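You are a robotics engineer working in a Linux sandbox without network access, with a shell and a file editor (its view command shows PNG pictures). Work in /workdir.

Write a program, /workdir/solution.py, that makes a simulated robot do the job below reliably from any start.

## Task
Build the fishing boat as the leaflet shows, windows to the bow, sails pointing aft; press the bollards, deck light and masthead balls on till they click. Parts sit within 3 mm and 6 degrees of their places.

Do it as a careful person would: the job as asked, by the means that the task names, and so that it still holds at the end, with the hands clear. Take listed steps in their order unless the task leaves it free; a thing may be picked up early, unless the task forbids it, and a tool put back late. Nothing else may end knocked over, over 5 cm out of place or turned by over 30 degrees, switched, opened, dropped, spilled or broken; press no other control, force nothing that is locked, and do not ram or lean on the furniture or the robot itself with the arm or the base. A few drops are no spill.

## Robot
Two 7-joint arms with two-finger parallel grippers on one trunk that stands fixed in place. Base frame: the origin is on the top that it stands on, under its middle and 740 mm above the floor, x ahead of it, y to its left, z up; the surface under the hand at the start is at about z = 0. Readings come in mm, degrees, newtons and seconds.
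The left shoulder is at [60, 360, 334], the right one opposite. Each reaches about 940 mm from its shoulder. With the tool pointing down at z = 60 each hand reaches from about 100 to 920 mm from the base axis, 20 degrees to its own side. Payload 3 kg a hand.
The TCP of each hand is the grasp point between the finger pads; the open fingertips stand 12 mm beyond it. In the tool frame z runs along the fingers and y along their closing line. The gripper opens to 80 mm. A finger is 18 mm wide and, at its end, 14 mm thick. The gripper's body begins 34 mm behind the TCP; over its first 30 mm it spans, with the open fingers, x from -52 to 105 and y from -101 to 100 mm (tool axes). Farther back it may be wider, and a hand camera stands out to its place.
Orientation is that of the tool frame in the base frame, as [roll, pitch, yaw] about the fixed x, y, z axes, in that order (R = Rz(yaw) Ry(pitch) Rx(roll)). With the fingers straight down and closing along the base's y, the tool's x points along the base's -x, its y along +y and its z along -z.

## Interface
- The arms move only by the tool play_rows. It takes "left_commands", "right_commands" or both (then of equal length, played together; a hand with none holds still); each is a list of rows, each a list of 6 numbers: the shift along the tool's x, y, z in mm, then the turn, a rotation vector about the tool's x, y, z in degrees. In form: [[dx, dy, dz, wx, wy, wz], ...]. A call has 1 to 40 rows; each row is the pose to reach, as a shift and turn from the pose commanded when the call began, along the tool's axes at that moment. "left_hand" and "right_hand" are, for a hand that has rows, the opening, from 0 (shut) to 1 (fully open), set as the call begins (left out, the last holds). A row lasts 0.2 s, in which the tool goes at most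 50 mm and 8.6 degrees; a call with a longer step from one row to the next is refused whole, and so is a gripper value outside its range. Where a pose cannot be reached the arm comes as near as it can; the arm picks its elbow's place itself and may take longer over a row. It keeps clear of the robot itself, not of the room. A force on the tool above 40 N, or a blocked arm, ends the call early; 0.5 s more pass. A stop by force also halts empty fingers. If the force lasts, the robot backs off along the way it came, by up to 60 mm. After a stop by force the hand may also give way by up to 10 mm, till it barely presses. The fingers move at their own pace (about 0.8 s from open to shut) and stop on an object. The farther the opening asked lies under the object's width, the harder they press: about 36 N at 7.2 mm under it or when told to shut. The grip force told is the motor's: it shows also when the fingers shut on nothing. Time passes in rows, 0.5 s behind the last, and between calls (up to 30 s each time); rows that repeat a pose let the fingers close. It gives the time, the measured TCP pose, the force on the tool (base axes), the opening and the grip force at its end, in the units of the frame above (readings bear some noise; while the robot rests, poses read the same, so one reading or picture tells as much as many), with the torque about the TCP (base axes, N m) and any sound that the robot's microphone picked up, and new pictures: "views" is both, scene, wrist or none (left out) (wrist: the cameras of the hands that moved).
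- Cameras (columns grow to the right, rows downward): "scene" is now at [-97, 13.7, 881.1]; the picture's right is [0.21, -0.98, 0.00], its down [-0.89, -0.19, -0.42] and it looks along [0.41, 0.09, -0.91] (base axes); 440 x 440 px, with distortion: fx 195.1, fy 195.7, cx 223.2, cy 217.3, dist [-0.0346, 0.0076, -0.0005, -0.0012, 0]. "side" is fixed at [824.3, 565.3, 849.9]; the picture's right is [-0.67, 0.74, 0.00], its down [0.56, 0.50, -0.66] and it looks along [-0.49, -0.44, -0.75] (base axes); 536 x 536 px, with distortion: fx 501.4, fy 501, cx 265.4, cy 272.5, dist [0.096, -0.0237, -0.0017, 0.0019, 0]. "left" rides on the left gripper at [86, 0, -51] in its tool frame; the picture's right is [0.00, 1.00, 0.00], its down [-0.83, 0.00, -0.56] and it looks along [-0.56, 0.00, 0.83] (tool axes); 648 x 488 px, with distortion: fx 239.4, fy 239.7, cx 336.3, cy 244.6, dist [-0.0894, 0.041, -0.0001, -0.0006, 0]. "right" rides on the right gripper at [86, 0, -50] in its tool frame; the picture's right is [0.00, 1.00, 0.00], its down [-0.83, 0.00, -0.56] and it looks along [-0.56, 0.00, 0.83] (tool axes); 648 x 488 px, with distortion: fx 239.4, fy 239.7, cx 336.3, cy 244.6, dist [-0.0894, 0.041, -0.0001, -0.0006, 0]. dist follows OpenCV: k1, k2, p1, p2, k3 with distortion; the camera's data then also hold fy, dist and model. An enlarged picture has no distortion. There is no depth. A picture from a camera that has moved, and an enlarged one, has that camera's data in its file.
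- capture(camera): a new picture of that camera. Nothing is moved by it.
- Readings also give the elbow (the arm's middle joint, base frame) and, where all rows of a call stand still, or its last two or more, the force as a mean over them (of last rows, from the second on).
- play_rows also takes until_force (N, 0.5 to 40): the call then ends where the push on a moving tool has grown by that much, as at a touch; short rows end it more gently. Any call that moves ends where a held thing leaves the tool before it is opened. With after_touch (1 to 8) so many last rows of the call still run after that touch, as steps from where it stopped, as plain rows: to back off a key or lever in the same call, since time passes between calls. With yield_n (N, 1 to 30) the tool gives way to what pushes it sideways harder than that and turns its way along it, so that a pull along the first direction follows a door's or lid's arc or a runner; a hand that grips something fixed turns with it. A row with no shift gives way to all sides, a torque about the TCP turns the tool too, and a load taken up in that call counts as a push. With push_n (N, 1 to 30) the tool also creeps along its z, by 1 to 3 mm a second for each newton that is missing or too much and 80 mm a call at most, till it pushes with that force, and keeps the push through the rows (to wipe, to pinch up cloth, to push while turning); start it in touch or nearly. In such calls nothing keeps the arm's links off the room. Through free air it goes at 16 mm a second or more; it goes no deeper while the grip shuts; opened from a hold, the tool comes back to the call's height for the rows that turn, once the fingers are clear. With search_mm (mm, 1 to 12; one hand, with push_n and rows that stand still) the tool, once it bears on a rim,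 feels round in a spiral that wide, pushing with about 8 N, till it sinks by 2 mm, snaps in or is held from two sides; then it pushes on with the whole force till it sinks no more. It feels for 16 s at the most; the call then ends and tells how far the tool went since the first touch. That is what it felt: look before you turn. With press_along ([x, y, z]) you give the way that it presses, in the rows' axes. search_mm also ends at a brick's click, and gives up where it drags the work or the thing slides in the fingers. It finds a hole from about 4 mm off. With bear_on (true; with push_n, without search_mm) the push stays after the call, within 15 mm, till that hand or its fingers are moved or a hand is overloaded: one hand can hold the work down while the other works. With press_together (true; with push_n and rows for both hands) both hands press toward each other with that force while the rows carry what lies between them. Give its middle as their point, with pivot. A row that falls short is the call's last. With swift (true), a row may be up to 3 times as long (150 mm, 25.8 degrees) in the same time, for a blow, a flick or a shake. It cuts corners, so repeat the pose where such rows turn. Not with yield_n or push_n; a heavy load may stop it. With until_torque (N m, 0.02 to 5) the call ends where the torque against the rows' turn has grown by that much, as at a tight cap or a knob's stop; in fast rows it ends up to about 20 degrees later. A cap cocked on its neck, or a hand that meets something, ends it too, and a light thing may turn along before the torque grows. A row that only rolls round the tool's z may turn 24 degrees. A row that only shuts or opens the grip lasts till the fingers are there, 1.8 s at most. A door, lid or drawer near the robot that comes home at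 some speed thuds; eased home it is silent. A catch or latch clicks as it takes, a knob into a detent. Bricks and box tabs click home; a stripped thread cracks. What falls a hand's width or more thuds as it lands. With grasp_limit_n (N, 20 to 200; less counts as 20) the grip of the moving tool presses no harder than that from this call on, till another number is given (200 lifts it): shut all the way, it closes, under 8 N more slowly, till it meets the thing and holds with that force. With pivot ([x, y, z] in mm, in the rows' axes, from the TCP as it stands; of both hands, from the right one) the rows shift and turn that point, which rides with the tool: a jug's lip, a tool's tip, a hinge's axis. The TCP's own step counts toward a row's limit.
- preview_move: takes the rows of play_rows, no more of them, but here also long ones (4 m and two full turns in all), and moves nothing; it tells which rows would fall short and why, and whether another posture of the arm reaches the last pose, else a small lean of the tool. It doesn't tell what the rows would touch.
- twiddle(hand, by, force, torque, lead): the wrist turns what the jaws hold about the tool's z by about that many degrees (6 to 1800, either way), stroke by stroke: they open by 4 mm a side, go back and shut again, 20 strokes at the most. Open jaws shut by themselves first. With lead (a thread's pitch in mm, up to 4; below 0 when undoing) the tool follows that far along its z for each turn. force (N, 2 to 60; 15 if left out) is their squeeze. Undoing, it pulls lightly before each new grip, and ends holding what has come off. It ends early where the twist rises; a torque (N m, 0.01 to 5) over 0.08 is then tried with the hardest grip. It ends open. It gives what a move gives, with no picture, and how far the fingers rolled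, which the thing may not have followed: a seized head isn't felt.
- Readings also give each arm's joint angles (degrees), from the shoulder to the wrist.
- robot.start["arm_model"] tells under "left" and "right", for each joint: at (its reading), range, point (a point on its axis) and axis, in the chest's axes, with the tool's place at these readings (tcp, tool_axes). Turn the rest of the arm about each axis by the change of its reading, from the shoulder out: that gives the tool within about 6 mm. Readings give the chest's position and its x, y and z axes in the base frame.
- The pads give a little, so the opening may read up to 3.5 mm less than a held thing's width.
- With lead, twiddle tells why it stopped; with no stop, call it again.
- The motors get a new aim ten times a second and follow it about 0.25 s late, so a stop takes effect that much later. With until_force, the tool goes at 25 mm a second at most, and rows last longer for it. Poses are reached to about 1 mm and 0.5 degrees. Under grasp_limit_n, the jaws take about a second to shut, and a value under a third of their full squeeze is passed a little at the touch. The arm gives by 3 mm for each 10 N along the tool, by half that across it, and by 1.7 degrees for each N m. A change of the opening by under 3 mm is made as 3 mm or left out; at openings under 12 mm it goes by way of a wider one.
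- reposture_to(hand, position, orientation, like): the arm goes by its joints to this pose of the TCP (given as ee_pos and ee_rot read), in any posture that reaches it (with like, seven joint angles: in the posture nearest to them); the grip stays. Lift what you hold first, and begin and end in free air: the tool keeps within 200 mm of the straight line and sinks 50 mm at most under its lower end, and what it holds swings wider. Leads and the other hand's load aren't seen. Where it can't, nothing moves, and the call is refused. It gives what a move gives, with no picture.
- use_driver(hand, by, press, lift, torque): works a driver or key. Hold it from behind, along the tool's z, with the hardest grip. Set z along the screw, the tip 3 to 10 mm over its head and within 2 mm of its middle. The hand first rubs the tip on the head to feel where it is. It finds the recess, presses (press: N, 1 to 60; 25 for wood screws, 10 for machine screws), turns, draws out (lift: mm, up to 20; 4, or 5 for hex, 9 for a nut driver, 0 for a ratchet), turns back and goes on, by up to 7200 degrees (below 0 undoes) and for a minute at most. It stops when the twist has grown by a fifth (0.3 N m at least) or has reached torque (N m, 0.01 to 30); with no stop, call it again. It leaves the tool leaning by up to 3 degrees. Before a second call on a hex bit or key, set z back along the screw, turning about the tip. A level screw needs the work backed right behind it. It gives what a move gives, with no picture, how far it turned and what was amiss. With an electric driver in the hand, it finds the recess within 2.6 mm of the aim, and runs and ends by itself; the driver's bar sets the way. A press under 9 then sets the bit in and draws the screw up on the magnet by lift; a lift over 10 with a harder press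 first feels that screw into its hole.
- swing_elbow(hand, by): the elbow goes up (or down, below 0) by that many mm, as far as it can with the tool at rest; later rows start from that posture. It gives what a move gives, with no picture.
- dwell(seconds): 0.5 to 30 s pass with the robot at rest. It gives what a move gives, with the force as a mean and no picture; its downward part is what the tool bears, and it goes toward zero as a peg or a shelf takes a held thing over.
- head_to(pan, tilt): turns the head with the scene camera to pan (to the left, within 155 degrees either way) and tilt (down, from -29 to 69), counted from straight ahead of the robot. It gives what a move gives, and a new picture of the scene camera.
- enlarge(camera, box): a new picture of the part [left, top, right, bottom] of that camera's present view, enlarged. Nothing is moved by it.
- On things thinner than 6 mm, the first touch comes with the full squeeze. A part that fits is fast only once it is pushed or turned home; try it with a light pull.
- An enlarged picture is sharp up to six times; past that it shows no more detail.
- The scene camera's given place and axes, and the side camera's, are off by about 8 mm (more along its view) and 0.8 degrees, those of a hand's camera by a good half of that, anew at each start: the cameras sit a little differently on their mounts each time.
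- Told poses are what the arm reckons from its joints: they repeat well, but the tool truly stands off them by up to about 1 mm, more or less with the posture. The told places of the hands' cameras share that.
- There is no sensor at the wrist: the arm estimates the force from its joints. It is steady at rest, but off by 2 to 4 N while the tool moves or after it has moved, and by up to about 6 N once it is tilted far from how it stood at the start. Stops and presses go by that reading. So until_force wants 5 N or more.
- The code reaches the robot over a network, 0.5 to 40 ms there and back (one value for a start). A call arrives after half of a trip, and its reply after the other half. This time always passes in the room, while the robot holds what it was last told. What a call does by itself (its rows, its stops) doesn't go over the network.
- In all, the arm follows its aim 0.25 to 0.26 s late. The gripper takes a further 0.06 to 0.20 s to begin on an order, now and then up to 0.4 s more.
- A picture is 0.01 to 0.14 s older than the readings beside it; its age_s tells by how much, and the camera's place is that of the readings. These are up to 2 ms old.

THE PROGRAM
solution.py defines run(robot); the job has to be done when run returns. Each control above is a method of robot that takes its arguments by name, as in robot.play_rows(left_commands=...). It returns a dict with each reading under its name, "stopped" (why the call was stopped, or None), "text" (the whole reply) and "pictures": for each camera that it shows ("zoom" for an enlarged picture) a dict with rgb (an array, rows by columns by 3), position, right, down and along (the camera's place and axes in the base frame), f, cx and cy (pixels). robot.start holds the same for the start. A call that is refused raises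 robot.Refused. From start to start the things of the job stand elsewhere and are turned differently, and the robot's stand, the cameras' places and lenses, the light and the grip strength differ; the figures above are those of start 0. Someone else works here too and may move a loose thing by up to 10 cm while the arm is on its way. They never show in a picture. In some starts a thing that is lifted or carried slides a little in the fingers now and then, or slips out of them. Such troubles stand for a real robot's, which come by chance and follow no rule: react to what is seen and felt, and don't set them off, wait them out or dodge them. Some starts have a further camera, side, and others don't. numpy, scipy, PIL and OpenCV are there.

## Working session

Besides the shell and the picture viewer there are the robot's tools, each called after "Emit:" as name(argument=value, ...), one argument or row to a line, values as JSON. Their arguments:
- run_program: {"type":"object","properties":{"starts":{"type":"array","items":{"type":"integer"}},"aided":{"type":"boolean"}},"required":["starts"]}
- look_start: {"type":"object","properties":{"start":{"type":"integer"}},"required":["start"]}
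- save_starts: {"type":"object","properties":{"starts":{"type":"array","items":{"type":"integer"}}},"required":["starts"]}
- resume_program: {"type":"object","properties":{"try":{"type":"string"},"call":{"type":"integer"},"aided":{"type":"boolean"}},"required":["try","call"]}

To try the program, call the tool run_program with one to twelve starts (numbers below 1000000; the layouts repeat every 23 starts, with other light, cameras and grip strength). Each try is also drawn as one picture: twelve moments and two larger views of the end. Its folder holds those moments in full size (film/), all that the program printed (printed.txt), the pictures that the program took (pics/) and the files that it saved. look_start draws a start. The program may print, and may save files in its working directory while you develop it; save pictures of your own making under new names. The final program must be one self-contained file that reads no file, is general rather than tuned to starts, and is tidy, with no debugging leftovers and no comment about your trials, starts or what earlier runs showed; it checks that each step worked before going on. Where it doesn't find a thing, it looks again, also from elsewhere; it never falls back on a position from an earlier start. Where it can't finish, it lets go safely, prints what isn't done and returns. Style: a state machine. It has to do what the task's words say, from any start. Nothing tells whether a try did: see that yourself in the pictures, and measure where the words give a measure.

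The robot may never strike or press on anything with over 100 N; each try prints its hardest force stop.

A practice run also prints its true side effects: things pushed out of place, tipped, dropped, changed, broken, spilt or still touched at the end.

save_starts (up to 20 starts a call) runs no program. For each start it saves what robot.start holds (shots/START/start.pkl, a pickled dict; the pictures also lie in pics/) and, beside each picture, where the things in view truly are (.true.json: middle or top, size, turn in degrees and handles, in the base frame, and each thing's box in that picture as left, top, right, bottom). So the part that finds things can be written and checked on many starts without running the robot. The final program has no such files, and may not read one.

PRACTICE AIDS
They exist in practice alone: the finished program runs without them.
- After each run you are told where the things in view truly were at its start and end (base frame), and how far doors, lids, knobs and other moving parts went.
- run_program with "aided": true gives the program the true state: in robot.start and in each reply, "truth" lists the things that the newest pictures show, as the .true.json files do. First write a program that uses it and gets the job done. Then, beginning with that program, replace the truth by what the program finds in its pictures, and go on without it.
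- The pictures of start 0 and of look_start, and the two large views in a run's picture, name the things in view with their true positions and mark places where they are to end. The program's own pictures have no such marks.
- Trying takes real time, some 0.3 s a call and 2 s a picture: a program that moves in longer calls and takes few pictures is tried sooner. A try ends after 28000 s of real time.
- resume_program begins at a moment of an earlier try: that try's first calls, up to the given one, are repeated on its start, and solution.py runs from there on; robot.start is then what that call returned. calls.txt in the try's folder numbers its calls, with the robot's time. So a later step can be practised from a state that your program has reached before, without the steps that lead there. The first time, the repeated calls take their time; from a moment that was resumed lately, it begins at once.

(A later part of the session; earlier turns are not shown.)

```bash
cd /workdir && cat src/i_scout.py
```

```text
# ---------------------------------------------------------------- finding things

ON_TABLE = (3, 3, 0, 0, 0, 4)       # how freely a fit may move a thing that rests on the table


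@dataclass
class Sighting:
    """A pose found in a picture, with how well the colours (cover) and the edges (share) agree."""

    kind: Kind
    pose: np.ndarray
    cover: float
    share: float

    @property
    def score(self):
        return self.cover + self.share

    @property
    def credible(self):
        return self.cover > 0.4 and self.share > 0.3 and self.score > 0.95


def settle(view, kind, matches, tries=3):
    """Fits the edges for the best few colour matches that differ in their turn; the best Sighting."""
    sightings, taken = [], []
    for cover, pose in matches:
        if cover < max(0.25, matches[0][0] - 0.2) or len(taken) == tries:
            break
        if all(np.linalg.norm(spin_of(inverse(other) @ pose)) > 25 for other in taken):
            taken.append(pose)
            upright_round = not kind.period and lean_of(pose) % 180 < 1
            spread = np.multiply(ON_TABLE, [1, 1, 1, 1, 1, not upright_round])
            pose, share = refine([view], kind.shape, pose, spread, about=kind.shape.middle)
            sightings.append(Sighting(kind, pose, cover, share))
    return max(sightings, key=lambda sighting: sighting.score, default=Sighting(kind, matches[0][1], 0.0, 0.0))


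def ringed(view, sighting):
    """How much of what the picture shows close round a sighting is bare table."""
    shape, middle = sighting.kind.shape, carry(sighting.pose, sighting.kind.shape.middle)
    rim = view.ground(view.project(carry(sighting.pose, shape.corners)), middle[2]) - middle
    ways = circle(1, 0, count=48)
    ring = middle + ways * ((rim @ ways.T).max(0)[:, None] + 3)
    ring = ring[view.shows(ring, view.screens, 3)]
    return (view.sample(view.mask("table"), ring).sum() + 1) / (len(ring) + 2)


def examine(view, kind, point, reach, tumbled=False):
    """The best Sighting of a part of that kind whose middle is seen about where the point is."""
    best, pixel = None, view.project(point)
    for rest, period in kind.rests if tumbled else kind.rests[:1 + kind.topples]:
        at = view.ground(pixel, carry(rest, kind.shape.middle)[2]) * [1, 1, 0]
        poses = [frame(at, yaw) @ rest for yaw in np.arange(0, period or 1, 6)]
        sighting = settle(view, kind, sweep(view, kind.shape, kind.colours, poses, reach), 4)
        if best is None or sighting.score > best.score + 0.12:
            best = sighting
        if best.score > 1.7:
            break
    return best


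class Scout:
    """Keeps the world up to date from the cameras' pictures."""

    def __init__(self, robot, world):
        self.robot, self.world = robot, world
        self.axes = np.arange(-100.0, 900, 10), np.arange(-850.0, 850, 10)
        self.cells = grid(*self.axes, [0.0])
        self.seen = np.zeros(len(self.cells), bool)     # cells of the table that a camera has had in free view
        self.bare = np.zeros(len(self.cells), bool)     # those that showed the table's own colour
        self.searched = np.zeros(len(self.cells), bool)     # those that a hand's camera has seen from near by
        self.strangers = []                             # spots that were looked at closely and are no part
        self.tumbled = set()                            # the kinds of parts that may lie any way up
        self.head_correction = np.eye(4)

    def balanced(self, view, green=TABLE_GREEN):
        """Balances a wide picture by the table in it."""
        some = self.cells[::7][self.world.on_table(self.cells[::7], 80)]
        some = some[view.shows(some, self.world.screens(), 10)]
        return view.balance(np.median(view.sample(view.rgb, some), 0) if len(some) > 25 else green)

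    def head_view(self, picture):
        view = View(picture, self.head_correction)
        view.robot = [self.world.beads(arm) for arm in self.world.arms]
        return self.balanced(view)

    def head_zoom(self):
        """The table as the head sees it, enlarged."""
        whole = View(self.robot.start["pictures"]["scene"])
        (near, right), (far, left) = self.world.table
        pixels = whole.project(grid([near + 100, far], [right - 40, left + 40], [0.0]))
        size = whole.size * min(1, np.max(np.ptp(pixels, axis=0) / whole.size))
        corner = np.clip((pixels.min(0) + pixels.max(0) - size) / 2, 0, whole.size - size)
        box = np.r_[corner, corner + size].round().astype(int).tolist()
        return self.head_view(self.robot.enlarge(camera="scene", box=box)["pictures"]["zoom"])

    def measure_table(self, view, reach):
        """Moves the table's far, left and right edges to where its colour ends, if that shows in the picture."""
        table, screens = self.world.table, self.world.screens()
        for corner, axis in ((1, 0), (1, 1), (0, 1)):
            across = table[corner, axis] + (2 * corner - 1) * span(reach, 2)
            along = np.arange(table[0, 1 - axis] + 100, table[1, 1 - axis] - 30, 15)
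            points = grid(along, across, [0.0])[:, [1 - axis, axis, 2]].reshape(len(along), -1, 3)
            green = view.sample(view.mask("table"), points) & view.frames(points, 3)
            green = ndimage.binary_opening(green, np.ones((1, 10)))
            last = len(across) - 1 - green[:, ::-1].argmax(1)
            lines = np.flatnonzero(last < len(across) - 5)
            lines = lines[view.shows(points[lines, last[lines] + 4], screens, 6)]
            ends = across[last[lines]]
            alike = np.abs(ends[:, None] - ends) < 7
            if len(ends) and alike.sum(1).max() >= 7:
                table[corner, axis] = np.median(ends[alike[alike.sum(1).argmax()]])

    def find_furniture(self, view):
        """Finds the hull, the leaflet and the rack anywhere on the table; tells whether all three were there."""
        world = self.world
        middle = np.r_[world.table.mean(0), 0]
        for thing, yaws in ((world.hull, span(177, 6)), (world.leaflet, span(40, 4)), (world.rack, span(177, 6))):
            known = [other for other in (world.hull, world.leaflet) if other.pose is not None and other is not thing]
            view.screens = [(other.shape, other.pose) for other in known]
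            at = middle
            for reach in (500, 40):
                matches = sweep(view, thing.shape, thing.kind.colours, [frame(at, yaw) for yaw in yaws], reach)
                at = matches[0][1][:3, 3]
            sighting = settle(view, thing.kind, matches)
            if not sighting.credible:
                return False
            thing.put(sighting.pose)
        world.rack.put(max((world.rack.pose @ frame(yaw=yaw) for yaw in (0, 180)), key=self.rack_likeness(view)))
        return True

    def rack_likeness(self, view):
        """A measure of how well the rack, with what it holds, agrees with the picture in a given pose."""
        riders = self.world.riders(self.world.rack)

        def likeness(pose):
            on_rack = [np.eye(4), *(rider.local for rider in riders[1:])]
            return fit([(view, rider.shape) for rider in riders],
                       lambda x: [inverse(view.pose) @ pose @ nudge(x) @ local for local in on_rack],
                       (3, 3, 1e-3, 1e-3, 1e-3, 2), (3, 2))[1]

        return likeness

    def realign(self, view, hull):
        """Takes the hull's pose as a hand's camera has measured it, and corrects the head's findings by that."""
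        error = (hull[:3, 3] - self.world.hull.pose[:3, 3]) * [1, 1, 0]
        view.pose = shifted(view.pose, error)
        self.head_correction = inverse(view.told) @ view.pose
        self.world.hull.put(hull)
        self.world.table += error[:2]
        for thing in (self.world.rack, self.world.leaflet):
            thing.put(shifted(thing.pose, error))

    def track(self, view, thing):
        """Measures one of the large things anew. None: too little of it is in view; else whether it was there."""
        view.screens = self.world.screens([thing])
        points = carry(thing.pose, Sight(view, thing.shape, inverse(view.pose) @ thing.pose).points)
        if len(points) < 100 or np.sqrt(np.linalg.eigvalsh(np.cov(points[:, :2].T))[0]) < 18:
            return None
        before = refine([view], thing.shape, thing.pose, np.zeros(6), (2,))[1]
        pose, _ = search(view, thing.shape, [thing.pose @ frame(yaw=yaw) for yaw in span(2, 1)],
                         grid(span(14, 2), span(14, 2), [0.0]))
        pose, share = refine([view], thing.shape, pose, ON_TABLE, (4, 3, 2))
        evidence = share * len(points)
        if share > max(0.45, before + 0.1) and (evidence > 0.8 * thing.evidence or (share > 0.65 and evidence > 250)):
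            thing.put(pose)
            thing.evidence = evidence
        thing.evidence = max(thing.evidence, before * len(points))
        return max(share, before) > 0.3

    def note_bare(self, view):
        """Notes which cells the picture shows bare; returns those that it shows from well above."""
        rays = self.cells - view.eye
        shown = np.flatnonzero(np.linalg.norm(rays[:, :2], axis=1) < -1.2 * rays[:, 2])
        shown = shown[view.shows(self.cells[shown], self.world.screens(self.world.clutter), 6)]
        self.seen[shown] = True
        self.bare[shown] |= view.sample(view.mask("table"), self.cells[shown])
        return shown

    def next_target(self, hints):
        """The point of the table that is most worth a look, or None once all of it has been searched.

        hints: (point, how far round it a missing part may well be).
        """
        world = self.world
        left = np.flatnonzero(~self.searched & world.on_table(self.cells, 20) & (self.cells[:, 0] > 0))
        left = left[~screened(4000 * UP, self.cells[left], world.screens(), 8)]
        if not len(left):
            return None
        worth = np.zeros(len(self.cells))
        for point, reach in hints:
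            worth[left] += reach ** -2 / (1 + (np.linalg.norm(self.cells[left] - point * [1, 1, 0], axis=1) / reach) ** 4)
        worth *= np.where(self.bare, 1, 5)
        worth = ndimage.gaussian_filter(worth.reshape(len(self.axes[0]), -1), 7).ravel()
        target = self.cells[left[worth[left].argmax()]]
        self.searched |= np.linalg.norm(self.cells - target, axis=1) < 45
        return target

    def start_over(self):
        """Forgets where it has looked."""
        self.searched[:] = False
        self.strangers = []

    def map_clutter(self):
        """Takes what covers the table and is nothing known for an obstacle, and trusts the rest to be free."""
        world = self.world
        covered = np.flatnonzero(self.seen & ~self.bare & world.on_table(self.cells, 15))
        covered = covered[~screened(4000 * UP, self.cells[covered], world.screens(world.clutter), 22)]
        image = np.isin(np.arange(len(self.cells)), covered).reshape(len(self.axes[0]), -1)
        labels, count = ndimage.label(ndimage.binary_opening(image, np.ones((3, 3))))
        world.clutter = []
        for label in range(1, count + 1):
            points = (self.cells[labels.ravel() == label, None, :2] + grid([-8, 8], [-8, 8])).reshape(-1, 2)
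            outline = cv2.convexHull(points.astype(np.float32))[:, 0]
            world.clutter.append(fixture([prism(outline, 0, min(110.0, 1.5 * np.ptp(points, axis=0).max()))]))
        world.unknown = 0.0

    def loose(self, hand=None):
        """The parts that are not on the rack, on the boat or in that hand."""
        return [part for part in self.world.parts.values()
                if part.parent is None and (hand is None or part is not hand.load)]

    def forget_moved(self, view, hand):
        """Forgets the place of a loose part where the picture shows the bare table instead."""
        for part in self.loose(hand):
            if part.pose is not None and np.linalg.norm(part.pose[:3, 3] - view.eye) < 450:
                points = carry(part.pose, (part.shape.corners + part.shape.middle) / 2)
                shown = view.shows(points, self.world.screens([part]), 3)
                if shown.mean() > 0.7 and view.sample(view.mask("table"), points[shown]).mean() > 0.8:
                    part.local = None

    def spots(self, view):
        """Patches of a part's size that are neither table nor anything known, the largest first: (point, radius)."""
        foreign = ~view.mask("table")[::2, ::2]
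        where = np.argwhere(foreign)
        points = view.ground(2.0 * where[:, ::-1])
        rays = points - view.eye
        asked = (np.linalg.norm(rays[:, :2], axis=1) < -1.6 * rays[:, 2]) & self.world.on_table(points, 8)
        asked[asked] = view.shows(points[asked], self.world.screens(), 3.5)
        foreign[tuple(where.T)] = asked
        labels, count = ndimage.label(ndimage.binary_dilation(foreign))
        found = []
        for label in range(1, count + 1):
            pixels = 2.0 * np.argwhere(foreign & (labels == label))[:, ::-1]
            points = view.ground(pixels, 12.0)
            point = (points.min(0) + points.max(0)) / 2
            pixel = 2 * (point - view.eye) @ view.pose[:3, 2] / view.focal[0]
            breadth = pixel + 4 * np.sqrt(abs(np.linalg.eigvalsh(np.cov(points[:, :2].T, bias=True))[0]))
            radius = np.linalg.norm(points - point, axis=1).max()
            if len(points) * pixel ** 2 > 45 and breadth > 7 and radius < 95 and view.within(pixels, 6).all():
                found.append((point, radius))
        return sorted(found, key=lambda spot: -spot[1])

    def identify(self, hand, point, radius):
        """Looks closely at a spot, and notes the part that lies there; tells whether there was one."""
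        view = hand.look(point, max(1.2 * radius + 12, 32))
        view.screens = self.world.screens([*self.loose(hand), *self.world.clutter])
        around = point + grid(span(radius + 2, 1), span(radius + 2, 1), [0.0])
        around = around[view.shows(around, self.world.screens(self.world.clutter))]
        sightings = [examine(view, kind, point, 6 + max(0.4 * kind.shape.radius, radius - 0.7 * kind.shape.radius),
                             kind in self.tumbled)
                     for kind in dict.fromkeys(part.kind for part in self.loose(hand))
                     if view.sample(view.mask(kind.colours[0]), around).sum() > 25]
        best = max(sightings, key=lambda sighting: sighting.score, default=None)
        if best is None or not best.credible or ringed(view, best) < 0.6:
            return False

        def doubt(part):
            """It is the part known to lie there, else a missing one, else the nearest, which has been moved."""
            return 12 if part.pose is None else gap(part.pose, best.pose)

        part = min((part for part in self.loose(hand) if part.kind is best.kind), key=doubt)
        if doubt(part) < 140:
            part.put(best.pose)
        return doubt(part) < 140

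    def wide(self, hand):
        view = self.balanced(hand.look(), hand.green)
        hand.green = view.green
        return view

    def scan(self, hand, view=None):
        """Takes in what a hand's camera shows; tells whether the hull and the rack still stand where they stood."""
        world = self.world
        view = view or self.wide(hand)
        steady = [self.track(view, thing) for thing in (world.hull, world.rack, world.leaflet)]
        if False in steady[:2]:
            return False
        self.measure_table(view, 40)
        self.forget_moved(view, hand)
        tried = list(self.strangers)
        spots = self.spots(view)
        while spots:
            point, radius = spots.pop(0)
            if all(np.linalg.norm(point - other) + abs(radius - size) > 8 + size / 4 for other, size in tried):
                tried.append((point, radius))
                if not self.identify(hand, point, radius):
                    self.strangers.append((point, radius))
                elif radius > 20:
                    spots = self.spots(view)
        shown = self.note_bare(view)
        self.searched[shown] |= self.bare[shown]
        return True

    def close_view(self, hand, part, margin=8.0):
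        """An enlarged picture of a part, with everything else as screens."""
        view = hand.look(carry(part.pose, part.shape.middle), 0.85 * part.shape.radius + margin)
        view.screens = self.world.screens([part, *self.world.clutter])
        return view

    def find_again(self, hand, part):
        """Measures a part from close by; returns the view, or None, forgetting its place, if it isn't there."""
        view = self.close_view(hand, part, 16)
        if part.parent is None:
            sighting = examine(view, part.kind, carry(part.pose, part.shape.middle), 12, part.kind in self.tumbled)
            pose, found = sighting.pose, sighting.credible
        else:
            turns_ = [part.pose @ frame(yaw=yaw) for yaw in span(24 if part.kind.period else 0, 3)]
            pose, _ = search(view, part.shape, turns_, grid(span(4, 0.5), span(4, 0.5), [0.0]))
            pose, share = refine([view], part.shape, pose, (1, 1, 0.3, 1, 1, 3 if part.kind.period else 0))
            found = share > 0.35
        if not found:
            part.local = part.parent = None
            return None
        part.put(pose, part.parent)
        return view

    @staticmethod
    def triangulate(views, part, pose):
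        """A part's pose, height included, from views at several distances; and the share of edges that agree."""
        turn = 3 if part.kind.period or lean_of(pose) > 45 else 0
        lean = 0.05 if part.parent is None else 1.0
        pose, _ = refine(views, part.shape, pose, (1.5, 1.5, 1, lean, lean, turn), (8, 5, 3, 2, 2), part.shape.middle)
        return pose, refine(views[-1:], part.shape, pose, np.zeros(6), (2,))[1]

    def measure_grip(self, hand, view):
        """Fits the held part to a picture, since it may have slid in the fingers."""
        part = hand.load
        view.screens = []
        before = inverse(hand.grip)
        x, share = fit([(view, part.shape)], lambda y: [inverse(view.pose) @ view.tool @ nudge(y) @ before],
                       (0.3, 0.5, 0.15, 0.5, 1.5, 0.5 if part.kind.period else 0.01))
        hand.grip = inverse(nudge(x) @ before)
        hand.stand(view.tool)
        return x, share

    def measure_seat(self, hand, step, wide):
        """The pose in which the held part will sit, from the hull or from the part that is to carry it."""
        world, part = self.world, hand.load
        top = carry(world.hull.pose, np.add(step.seat, step.slide * UP))
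        middle = carry(part.pose, part.shape.middle)
        view = hand.look((top + middle) / 2, np.linalg.norm(top - middle) / 2 + 0.7 * part.shape.radius + 10)
        self.measure_grip(hand, view)
        wide.screens = view.screens = world.screens([world.hull])
        hull, _ = refine([wide], HULL.shape, world.hull.pose, (2, 2, 1, 0.1, 0.1, 1), (3, 2, 2), step.seat)
        hull, _ = refine([view], HULL.shape, hull, (0.3, 0.3, 0, 0, 0, 0), (4, 3, 2))
        world.hull.put(hull)
        if step.on is None:
            return hull @ frame(step.seat)
        below = next(other for other in STEPS if other.name == step.on)
        carrier = world.parts[below]
        wide.screens = view.screens = world.screens([carrier])
        spread = (0.5, 0.5, 0.3, 0.1, 0.1, 2) if carrier.kind.period else (0.2, 0.2, 0.1, 0.7, 0.7, 0)
        carrier.put(refine([wide, view], carrier.shape, carrier.pose, spread)[0], world.hull)
        return carrier.pose @ frame(np.subtract(step.seat, below.seat))

    def measure_fitted(self, hand, step):
        """Fits a part that sits on the boat to a picture; returns how much of its edges and colours agree."""
        part = self.world.parts[step]
        view = self.close_view(hand, part, 14)
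        turns_ = [part.pose @ frame(yaw=yaw) for yaw in span(12 if part.kind.period == 360 else 0, 3)]
        pose, _ = search(view, part.shape, turns_, grid([0.0], [0.0], np.arange(-1, 9, 0.5)))
        pose, share = refine([view], part.shape, pose, (0.3, 0.3, 2, 0.5, 0.5, 3 if part.kind.period else 0))
        part.put(pose, self.world.hull)
        return share


def calibrate(hand, hull, hull_views, finger_views):
    """Finds how the hand's camera truly sits, from pictures of the hull and of the open fingers.

    Returns the hull's pose, or None if the pictures don't agree.
    """
    seen = []
    for view in hull_views:
        matches = sweep(view, HULL.shape, HULL.colours, [hull @ frame(yaw=yaw) for yaw in span(6, 2)], 40)
        pose, _ = search(view, HULL.shape, [matches[0][1] @ frame(yaw=yaw) for yaw in span(2, 1)],
                         grid(span(10, 2), span(10, 2), span(8, 4)))
        seen.append(inverse(view.pose) @ refine([view], HULL.shape, pose, (5, 5, 5, 1, 1, 2))[0])
    start = hull_views[0].pose @ seen[0]
    start = frame(start[:3, 3] * [1, 1, 0], yaw_of(start))

    def hulls(x):
        return [inverse(view.told @ nudge(x)) @ start @ nudge(x[6:]) for view in hull_views]

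    def fingers(x):
        return [inverse(hand.mount @ nudge(x)) @ frame(x[12:15]) @ pose for pose in finger_poses(80 + x[15])]

    def misses(x):
        corners = HULL.shape.corners[::25]
        return np.concatenate([x / spread, *((carry(a, corners) - carry(b, corners)).ravel() for a, b in zip(hulls(x), seen))])

    spread = np.array([6, 6, 6, 1, 1, 1, 10, 10, 0.7, 0.1, 0.1, 3, 0.35, 0.35, 0.35, 0.4])
    x = least_squares(misses, np.zeros(len(spread)), loss="soft_l1").x
    for view in finger_views:
        view.robot = []
    pairs = [(view, HULL.shape) for view in hull_views] + [(view, FINGER) for view in finger_views for _ in range(2)]
    x, share = fit(pairs, lambda y: hulls(y) + fingers(y) * len(finger_views), spread, (6, 5, 4, 3, 2, 2), x)
    if share < 0.4:
        return None
    hand.correction, hand.mount = nudge(x), frame(-x[12:15]) @ hand.mount
    pose = start @ nudge(x[6:])
    return frame(pose[:3, 3] * [1, 1, 0], yaw_of(pose))
```

```bash
cd /workdir && cat src/j_builder.py; cat dev/tail.py dev/opt.py
```

```text
# ---------------------------------------------------------------- the job

MID_LOOK = 35.0         # an empty hand takes a second look this far from its grip
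LAST_LOOK = 3.0         # a held part gets a last look this high over its peg
FIRM_PRESS = 29.0       # N, more than any part needs to click
MISHAPS = 10            # allowed for one step


class State(enum.Enum):
    LOOK_ROUND = enum.auto()
    CALIBRATE = enum.auto()
    SEARCH = enum.auto()
    PLAN = enum.auto()
    APPROACH = enum.auto()
    TAKE = enum.auto()
    CARRY = enum.auto()
    SET_ASIDE = enum.auto()
    SET_ON = enum.auto()
    PRESS = enum.auto()
    LET_GO = enum.auto()
    PUSH_HOME = enum.auto()
    CHECK = enum.auto()
    RECOVER = enum.auto()
    FINISH = enum.auto()
    DONE = enum.auto()


class Builder:
    """The state machine. Each state is a method that returns the next state."""

    def __init__(self, robot):
        self.world = World(robot.start)
        self.hands = {arm: Hand(robot, self.world, arm) for arm in self.world.arms}
        self.planner = Planner(self.world)
        self.scout = Scout(robot, self.world)
        self.scout.measure_table(self.scout.head_view(robot.start["pictures"]["scene"]), 250)
        self.uncalibrated = list(self.hands.values())
        self.todo = list(STEPS)
        self.mishaps = 0            # in the present step
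        self.trouble = None         # the latest of them
        self.hints = []             # where lost parts may well be: (point, how far round it)
        self.overview = None        # the head's picture of the table
        self.transfer = None        # the plan for the part in work
        self.hand = None            # the hand that carries it out
        self.views = []             # close views of the part before it is gripped
        self.seat = None            # where the part is to end, as last measured

    def run(self, state=State.LOOK_ROUND):
        while state is not State.DONE:
            try:
                state = getattr(self, state.name.lower())()
            except Trouble as trouble:
                self.trouble = trouble
                self.mishaps += 1
                state = State.RECOVER if self.mishaps < MISHAPS + 3 else State.DONE

    @property
    def step(self):
        return self.todo[0]

    @property
    def part(self):
        return self.transfer.part

    def park(self, hand, posture=None):
        for rest in self.planner.rests(hand.arm) if posture is None else [posture]:
            if self.world.arm_room(hand.arm, rest, hand.arm.spheres, [hand.load])[0] > 0:
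                return hand.travel(rest)
        raise Blocked(f"no place to park the {hand.name} arm")

    def go(self, reach, idle):
        """Parks the other arm and travels to the reach, which is not tried again if that fails."""
        try:
            self.park(self.hands[self.world.other(reach.arm)], idle)
            self.hands[reach.arm].travel(reach.posture)
        except Blocked:
            self.planner.refuse(reach)
            raise
        return self.hands[reach.arm]

    def go_best(self, find_reach, hands=None):
        """Sends the hand with the cheapest reach there; returns that hand, or None if neither has a reach."""
        options = []
        for hand in hands or [hand for hand in self.hands.values() if not hand.load]:
            for idle in self.planner.rests(self.world.other(hand.arm))[::3]:
                reach = find_reach(hand.arm, idle)
                if reach:
                    options.append((reach.cost + self.planner.parking(hand.arm, idle), reach, idle))
                    break
        return self.go(*min(options, key=lambda option: option[0])[1:]) if options else None

    def go_and_look(self, point, distance, hands=None, **how):
        return self.go_best(lambda arm, idle: self.planner.viewpoint(arm, point, distance, idle=idle, **how), hands)

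    def look_round(self):
        """With the arms out of the way, the head finds the hull, the rack and the leaflet."""
        for hand in self.hands.values():
            self.park(hand)
        self.overview = self.scout.head_zoom()
        if not self.scout.find_furniture(self.overview):
            raise Trouble("the hull, the rack or the leaflet is not to be seen")
        self.scout.measure_table(self.overview, 250)
        self.world.unknown = min(self.world.unknown, 110.0)
        return State.CALIBRATE if self.uncalibrated else State.SEARCH

    def calibrate(self):
        """One hand learns how its camera sits, from three views of the hull."""
        hand, hull = self.uncalibrated[0], self.world.hull.pose
        middle = carry(hull, DECK * UP)
        hull_views, finger_views = [], []
        for side in ((-1, 0), (0.4, -hand.arm.side), (0.4, hand.arm.side)):
            if self.go_and_look(middle, 240, [hand], slants=(20, 10), side=side, skip=[self.world.hull]):
                hull_views.append(self.scout.wide(hand))
                finger_views.append(hand.look(hand.pose[:3, 3], 62))
        hull = calibrate(hand, hull, hull_views, finger_views) if len(hull_views) > 1 else None
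        if hull is None:
            raise Trouble(f"the {hand.name} camera's pictures of the hull don't agree")
        if len(self.uncalibrated) == len(self.hands):
            self.scout.realign(self.overview, hull)
        self.uncalibrated.remove(hand)
        self.scout.scan(hand)
        if self.uncalibrated:
            return State.CALIBRATE
        self.scout.note_bare(self.overview)
        return State.SEARCH

    def search(self):
        """Looks at one more piece of the table, till every part has been found."""
        if all(part.pose is not None for part in self.world.parts.values()):
            if self.world.unknown:
                self.scout.map_clutter()
            self.hints = []
            return State.PLAN
        spots = [(point, 25.0) for point, radius in self.scout.spots(self.overview) if radius < 65 and not self.hints]
        target = self.scout.next_target([*self.hints, *spots, (self.world.hull.pose[:3, 3], 300.0)])
        if target is None:
            self.scout.start_over()
            raise Trouble("a part is nowhere to be seen")
        hand = self.go_and_look(target, 350)
        if hand and not self.scout.scan(hand):
            return State.LOOK_ROUND
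        return State.SEARCH

    def miss(self, part, point, reach):
        """Notes that a part has to be looked for round a point."""
        part.local = part.parent = None
        self.hints.append((point, reach))
        self.scout.start_over()
        return State.SEARCH

    def ways_on(self):
        """The moves that bring the step on, the best first: the part to its seat, to a better place, a neighbour off."""
        part, bare = self.world.parts[self.step], self.scout.cells[self.scout.bare]
        yield part, self.planner.seats(self.step)
        for other in sorted({part, *self.scout.loose()}, key=lambda other: gap(other.pose, part.pose)):
            if gap(other.pose, part.pose) < 150:
                yield other, self.planner.free_spots(other, bare)

    def plan(self):
        if not self.todo:
            return State.FINISH
        if self.hand and self.hand.load:
            return State.CARRY
        for part, targets in self.ways_on():
            transfer = self.planner.transfer(part, targets)
            if transfer:
                self.transfer, self.hand = transfer, self.hands[transfer.pick.arm]
                return State.APPROACH
        raise Trouble(f"no way to bring the {self.step.name} to its place")

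    def approach(self):
        """Goes to where the part is expected, and makes sure that it still lies there."""
        hand, part, transfer = self.hand, self.part, self.transfer
        planned, expected = transfer.pick.pose @ inverse(transfer.grip), part.pose[:3, 3]
        self.go(transfer.pick, transfer.idle)
        if not self.scout.scan(hand):
            return State.LOOK_ROUND
        if part.pose is not None and gap(part.pose, planned) > 15:
            return State.SEARCH
        view = part.pose is not None and self.scout.find_again(hand, part)
        if not view:
            return self.miss(part, expected, 100.0)
        found = aligned(part.kind, part.pose, planned)
        tool = (found @ transfer.grip)[None]
        cost = self.planner.hand_costs(hand.arm, tool, [-APPROACH * tool[:, :3, 2]], transfer.width + PICK_PLAY, [part])
        if gap(found, planned) > 6 or np.linalg.norm(spin_of(inverse(planned) @ found)) > 8 or np.isinf(cost[0]):
            return State.SEARCH
        part.put(found, part.parent)
        self.views = [view]
        return State.TAKE

    def take(self):
        """Goes round the part in two stages, measuring it at each, then grips and lifts it."""
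        hand, part, transfer = self.hand, self.part, self.transfer
        pose, lift, seated = part.pose, self.planner.lift(part), part.parent is not None
        hand.way_out = hand.pose
        for back, guard in ((MID_LOOK, {}), (0.0, {"until_force": 10})):
            goal = pose @ transfer.grip @ frame([0, 0, -back])
            if not hand.glide(goal, 12 if back else 5, transfer.width + PICK_PLAY, **guard):
                self.planner.refuse(transfer.pick)
                raise Blocked("the fingers didn't get round the part")
            self.views.append(self.scout.close_view(hand, part))
            pose, share = self.scout.triangulate(self.views, part, pose)
            if share < 0.25:
                raise Trouble("the part is not where it was")
        if not hand.grasp(part, pose, transfer.width):
            hand.release(transfer.width + PICK_PLAY)
            raise Trouble("the grip missed the part")
        hand.way_out = None
        if not hand.glide(shifted(hand.pose, lift * UP), 10, **({"until_force": 12} if seated else {})):
            raise Blocked("the part didn't come free")
        return State.CARRY

    def grip_changed(self):
        change = inverse(self.transfer.grip) @ self.hand.grip
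        return gap(change, np.eye(4)) > 2.5 or np.linalg.norm(spin_of(change)) > 3

    def replan_place(self, choices):
        """Finds a new way to put the part down, as it now sits in the fingers."""
        hand, transfer = self.hand, self.transfer
        for targets in choices:
            place = self.planner.placing(hand.arm, self.part, hand.grip, transfer.width, targets, transfer.idle)
            if place:
                transfer.targets, transfer.place, transfer.grip = targets, place, hand.grip
                return
        raise Trouble("no way to put the part down")

    def carry(self):
        """Brings the held part over its target, and measures both."""
        hand, transfer = self.hand, self.transfer
        if transfer.place is None:
            choices = [self.planner.free_spots(self.part, self.scout.cells[self.scout.bare])]
            if self.part is self.world.parts[self.step] and not transfer.targets.aside:
                choices.insert(0, self.planner.seats(self.step))
            self.replan_place(choices)
        place, transfer.place = transfer.place, None
        self.go(place, transfer.idle)
        wide = self.scout.wide(hand)
        if self.scout.track(wide, self.world.hull) is False:
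            return State.LOOK_ROUND
        self.scout.measure_grip(hand, self.scout.close_view(hand, self.part))
        if self.grip_changed():
            return State.CARRY
        transfer.place = place
        if transfer.targets.aside:
            return State.SET_ASIDE
        self.seat = self.scout.measure_seat(hand, self.step, wide)
        return State.SET_ON

    def set_aside(self):
        """Lowers the part on to the table, to take it anew from there."""
        hand, part, transfer = self.hand, self.part, self.transfer
        rest = transfer.targets.poses[transfer.place.index]
        hand.way_out = hand.pose
        hand.glide(shifted(rest, 6 * UP) @ hand.grip, 5, until_force=8)
        hand.glide(shifted(rest, 0.3 * UP) @ hand.grip, 1.5, until_force=6)
        if gap(part.pose, rest) > 4:
            raise Trouble("something lies where the part was to be set down")
        hand.release(transfer.width + RELEASE_PLAY)
        part.put(rest)
        hand.way_out = hand.pose @ frame([0, 0, -APPROACH])
        hand.withdraw()
        self.mishaps += 1
        return State.PLAN

    def seated_tool(self, height):
        """The tool's pose with the held part that high over its seat."""
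        return shifted(aligned(self.part.kind, self.seat, self.part.pose), height * UP) @ self.hand.grip

    def height(self):
        """How high the held part is over its seat."""
        return self.part.pose[2, 3] - self.seat[2, 3]

    def set_on(self):
        """Lowers the part on to its peg, feeling for resistance."""
        hand, step, transfer = self.hand, self.step, self.transfer
        hand.way_out = hand.pose
        for _ in range(3):
            hand.glide(self.seated_tool(step.slide + LAST_LOOK), 8)
            self.scout.measure_grip(hand, self.scout.close_view(hand, self.part))
            if gap(hand.pose, self.seated_tool(self.height())) < 0.7:
                break
        end = step.slide + HOVER - transfer.targets.heights[transfer.place.index] + (1.5 if step.kind.clicks else 0.6)
        for height, pace in ((max(step.slide - 5, end), 1.5), (end, 4)):
            hand.glide(self.seated_tool(height), pace, until_force=7)
            if self.height() > height + 1.5:
                raise Trouble(f"the {step.name} sticks {self.height():.1f} mm above its seat")
        return State.PRESS if step.kind.clicks else State.LET_GO

    def press(self):
        """Presses the held part on, as far as the grip can bear."""
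        self.hand.press(FIRM_PRESS, self.height() + 1.2)
        return State.LET_GO

    def let_go(self):
        hand = self.hand
        hand.release(self.transfer.width + RELEASE_PLAY)
        self.part.put(aligned(self.part.kind, self.seat, self.world.hull.pose), self.world.hull)
        hand.way_out = hand.pose @ frame([0, 0, -APPROACH])
        hand.withdraw()
        return State.PUSH_HOME if self.step.kind.clicks and not hand.clicked else State.CHECK

    def push_home(self):
        """Presses the part on with the shut fingertips."""
        self.hand.play([[0.0] * 6], 0)
        hand = self.go_best(lambda arm, idle: self.planner.prod(arm, self.part, idle))
        if hand is None:
            raise Trouble(f"no way to press on the {self.step.name}")
        hand.way_out, hand.clicked = hand.pose, False
        top = carry(self.part.pose, self.part.shape.high * UP)
        tip = carry(hand.pose, FINGERTIP * UP)
        hand.glide(shifted(hand.pose, top - tip + 2.5 * UP), 5, 0, until_force=7)
        hand.press(FIRM_PRESS, 6)
        hand.withdraw()
        self.hand = hand
        return State.CHECK

    def check(self):
        """Looks whether the part sits in its place."""
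        self.scout.measure_fitted(self.hand, self.step)
        self.todo.pop(0)
        self.mishaps = 0
        self.planner = Planner(self.world)
        return State.PLAN

    def recover(self):
        """Gets the hands into free air, and picks the job up from what is known."""
        print(f"trouble: {self.trouble}")
        if isinstance(self.trouble, Slipped):
            hand = self.trouble.hand
            self.scout.tumbled.add(hand.load.kind)
            self.miss(hand.load, hand.pose[:3, 3], 80.0)
            hand.load = None
        for hand in self.hands.values():
            hand.withdraw()
        if self.mishaps > MISHAPS:
            return State.FINISH
        if self.transfer:
            self.transfer.place = None
        return State.LOOK_ROUND if self.uncalibrated else State.SEARCH

    def finish(self):
        for hand in self.hands.values():
            self.park(hand)
        return State.DONE


def run(robot):
    Builder(robot).run()

# ======== development harness
import pickle, time, traceback, json, sys
np.set_printoptions(precision=1,suppress=True,linewidth=220)
OPT=dict(stop=None)
_print=print
LOG=None
def print(*a,**k):
    if LOG is None: _print(*a,**k)
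    else: _print(*a,file=LOG); LOG.flush()
NOTES=[]
class Rec:
    def __init__(s,robot):
        s._r=robot; s.Refused=robot.Refused; s.start=robot.start; s.n=0; s.t=robot.start['time']; s.truth=robot.start.get('truth')
        s.f=open('calls.pkl','wb') if not hasattr(type(robot),'offline') else None
        s._dump('start',{},robot.start)
    def _dump(s,name,k,r):
        if s.f is None: return
        if isinstance(r,dict):
            r=dict(r); r['pictures']={c:{a:b for a,b in p.items() if a!='rgb'} for c,p in r.get('pictures',{}).items()}
        pickle.dump((s.n,name,k,r),s.f); s.f.flush()
    def __getattr__(s,name):
        fn=getattr(s._r,name)
        def call(**k):
            s.n+=1
            try: r=fn(**k)
            except s.Refused as e:
                s._dump(name,k,str(e)); print(f'   [{s.n}] REFUSED',name,e); raise
            s._dump(name,k,r); s.t=r.get('time',s.t)
            if r.get('truth'): s.truth=r['truth']
            if name=='play_rows':
                h='left' if 'left_commands' in k else 'right'
                o={a:b for a,b in k.items() if not a.endswith('commands')}; rows=k[h+'_commands']
                extra=[l for l in r['text'].split('\n') if not l.startswith(('left_','right_','time','chest','head pan','left joints','right joints','stops so far'))]
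                print(f'   [{s.n}] {h[0]} rows{len(rows)}',np.array(rows[-1]),' '.join(f'{a}={np.round(b,2)}' for a,b in o.items()),'->',r[h+'_ee_pos'],'F',r[h+'_ft_force'],'w',r[h+'_grip_width'],r[h+'_grip_force'],' '.join(extra)[:330])
            elif r.get('stopped'): print(f'   [{s.n}] STOPPED',name,r['stopped'])
            return r
        return call
REC=None
def say(*a): print(f'[{REC.n}]',*a)
def pp(P): return 'None' if P is None else '(%.2f %.2f %.2f | yaw %.1f lean %.1f)'%(*P[:3,3],yaw_of(P),lean_of(P))
def kname(k):
    return next((s.name for s in STEPS if s.kind is k),None) or {id(HULL):'hull',id(RACK):'rack',id(LEAFLET):'leaflet'}.get(id(k),'?')
def spy(owner,name,show):
    fn=owner[name] if isinstance(owner,dict) else getattr(owner,name)
    def w(*a,**k):
        t0=time.process_time(); r=fn(*a,**k); m=show(r,*a,**k)
        if m: say(f'  {name}:',m,'%.1fs'%(time.process_time()-t0))
        return r
    if isinstance(owner,dict): owner[name]=w
    else: setattr(owner,name,w)
G=globals()
def sg(r): return f'{kname(r.kind)} {pp(r.pose)} cover {r.cover:.2f} share {r.share:.2f}'
spy(G,'examine',lambda r,*a,**k:sg(r) if r.cover>0 else None)
spy(G,'ringed',lambda r,*a:f'{r:.2f}')
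spy(G,'settle',lambda r,*a,**k:sg(r) if r.kind in(HULL,RACK,LEAFLET) else None)
spy(G,'calibrate',lambda r,h,*a:f'{h.name} {pp(r)} corr {np.round(h.correction[:3,3],2).tolist()} {np.round(spin_of(h.correction),2).tolist()} mount {np.round(h.mount[:3,3],2).tolist()}')
spy(G,'find_route',lambda r,w,arm,g,*a:f'{arm.name} '+('NONE' if r is None else f'{len(r)} legs to {np.round(g)} tcp {np.round(arm.tool(g)[:3,3])}'))
spy(Scout,'track',lambda r,s,v,t:None if r is None else f'{kname(t.kind)} {r} {pp(t.pose)}')
spy(Scout,'identify',lambda r,s,h,p,rad:f'{p} r{rad:.0f} '+('' if r else 'STRANGER'))
spy(Scout,'next_target',lambda r,s,*a:f'{r} missing {[k.name for k,p in s.world.parts.items() if p.pose is None]}')
def tr(r):
    if r is None: return 'NONE'
    g=r.grip; return f'{"ASIDE "+kname(r.part.kind)+" " if r.targets.aside else ""}{r.pick.arm.name} cost {r.cost:.1f} (pick {r.pick.cost:.1f} place {r.place.cost:.1f}) w{r.width} grip {g[:3,3]} tilt {slant(g):.0f} slant {slant(r.pick.pose):.0f}/{slant(r.place.pose):.0f} q {np.round(r.pick.posture)} -> {np.round(r.place.posture)} z {r.place.pose[2,3]:.0f} idle {r.idle[0]:.0f}'
spy(Planner,'transfer',lambda r,*a,**k:tr(r))
_tri=Scout.triangulate
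def _t(views,part,pose):
    r=_tri(views,part,pose); say('  triangulate:',len(views),pp(r[0]),'share %.2f'%r[1],'in tool',np.round((inverse(views[-1].tool)@r[0])[:3,3],2).tolist()); return r
Scout.triangulate=staticmethod(_t)
spy(Scout,'find_again',lambda r,s,h,p:pp(p.pose))
spy(Scout,'measure_grip',lambda r,s,h,v:f'{np.round(r[0],2).tolist()} share {r[1]:.2f} part in tool {np.round(inverse(h.grip)[:3,3],2).tolist()} part {pp(h.load.pose)}')
spy(Scout,'measure_seat',lambda r,s,*a:f'{pp(r)} hull {pp(s.world.hull.pose)}')
spy(Scout,'measure_fitted',lambda r,s,h,st:f'{r} off {np.round(s.world.parts[st].local[:3,3]-st.seat,2).tolist()} {np.round(spin_of(s.world.parts[st].local),1).tolist()}')
def snapshot(b):
    W=b.world; names={id(p):s.name for s,p in W.parts.items()}; names.update({id(W.hull):'hull',id(W.rack):'rack',id(W.leaflet):'leaflet'})
    L=lambda P:None if P is None else np.asarray(P).tolist()
    return dict(things={names[id(t)]:(L(t.local),names.get(id(t.parent))) for t in [W.hull,W.rack,W.leaflet,*W.parts.values()]},table=L(W.table),clutter=[L(c.shape.solids[0]) for c in W.clutter],
        hands={h.name:dict(correction=L(h.correction),mount=L(h.mount),green=L(h.green),q=L(W.postures[h.arm]),grip=L(h.grip),load=names.get(id(h.load))) for h in b.hands.values()},strangers=[(L(p),float(r)) for p,r in b.scout.strangers],head=L(b.scout.head_correction),bare=np.packbits(b.scout.bare).tobytes().hex(),
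        done=[s.name for s in STEPS if s not in getattr(b,'todo',STEPS)],call=REC.n)
def restore(W,d):
    by={s.name:p for s,p in W.parts.items()}; by.update(hull=W.hull,rack=W.rack,leaflet=W.leaflet)
    for n,(P,par) in d['things'].items(): by[n].local=None if P is None else np.array(P); by[n].parent=by.get(par)
    W.table=np.array(d['table']); W.clutter=[fixture([np.array(c)]) for c in d['clutter']]; W.unknown=0.0
    return by
def watch_states():
    for st in State:
        if st is State.DONE: continue
        def make(name,fn):
            def w(b):
                step=b.todo[0].name if getattr(b,'todo',None) else ''
                say('==',name,step,'t=%.0f'%REC.t)
                if name=='plan' and REC.f:
                    open('snaps.jsonl','a').write(json.dumps(snapshot(b))+'\n')
                    if not getattr(b,'shown',0):
                        b.shown=1
                        for s,p in b.world.parts.items(): print('     ',s.name,pp(p.pose))
                        print('      table',b.world.table.ravel(),'clutter',[(c.shape.low,c.shape.high) for c in b.world.clutter])
                if OPT['stop'] and OPT['stop'](name,step): return State.DONE
                try: return fn(b)
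                except Trouble as e: say('BLOCKED',e); NOTES.append(f'[{REC.n}] {name}: {e}'[:110]); raise
            return w
        setattr(Builder,st.name.lower(),make(st.name.lower(),getattr(Builder,st.name.lower())))
watch_states()
def run(robot):
    global REC,LOG
    REC=Rec(robot); t0=time.time()
    if REC.f: LOG=open('log.txt','w')
    b=G['B']=Builder(REC)
    try:
        if OPT.get('resume'):
            d=OPT['resume']; by=restore(b.world,d); REC.n=d['call']
            for h in b.hands.values():
                e=d['hands'][h.name]; h.correction,h.mount,h.green=(np.array(e[k]) for k in('correction','mount','green'))
                if e['load']: h.load,h.grip=by[e['load']],np.array(e['grip'])
            b.scout.strangers=[(np.array(p),r) for p,r in d['strangers']]; b.scout.head_correction=np.array(d['head']); b.uncalibrated=[]; b.scout.bare=np.unpackbits(np.frombuffer(bytes.fromhex(d['bare']),np.uint8))[:len(b.scout.bare)]>0; b.overview=b.scout.head_view(robot.start['pictures']['scene']) if 'scene' in robot.start['pictures'] else None
            b.todo=[s for s in STEPS if s.name not in d['done']]
            b.run(State.PLAN)
        else: b.run()
    except Exception:
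        if hasattr(type(robot),'offline'): raise
        print(traceback.format_exc()); NOTES.append('CRASH '+traceback.format_exc()[-300:])
    say('END sim %.0f real %.0f cpu %.0f'%(REC.t,time.time()-t0,time.process_time()))
    _print('left',len(b.todo),'real %.0f'%(time.time()-t0),'|',len(NOTES),'; '.join(NOTES[-4:]))
OPT['stop']=None
```

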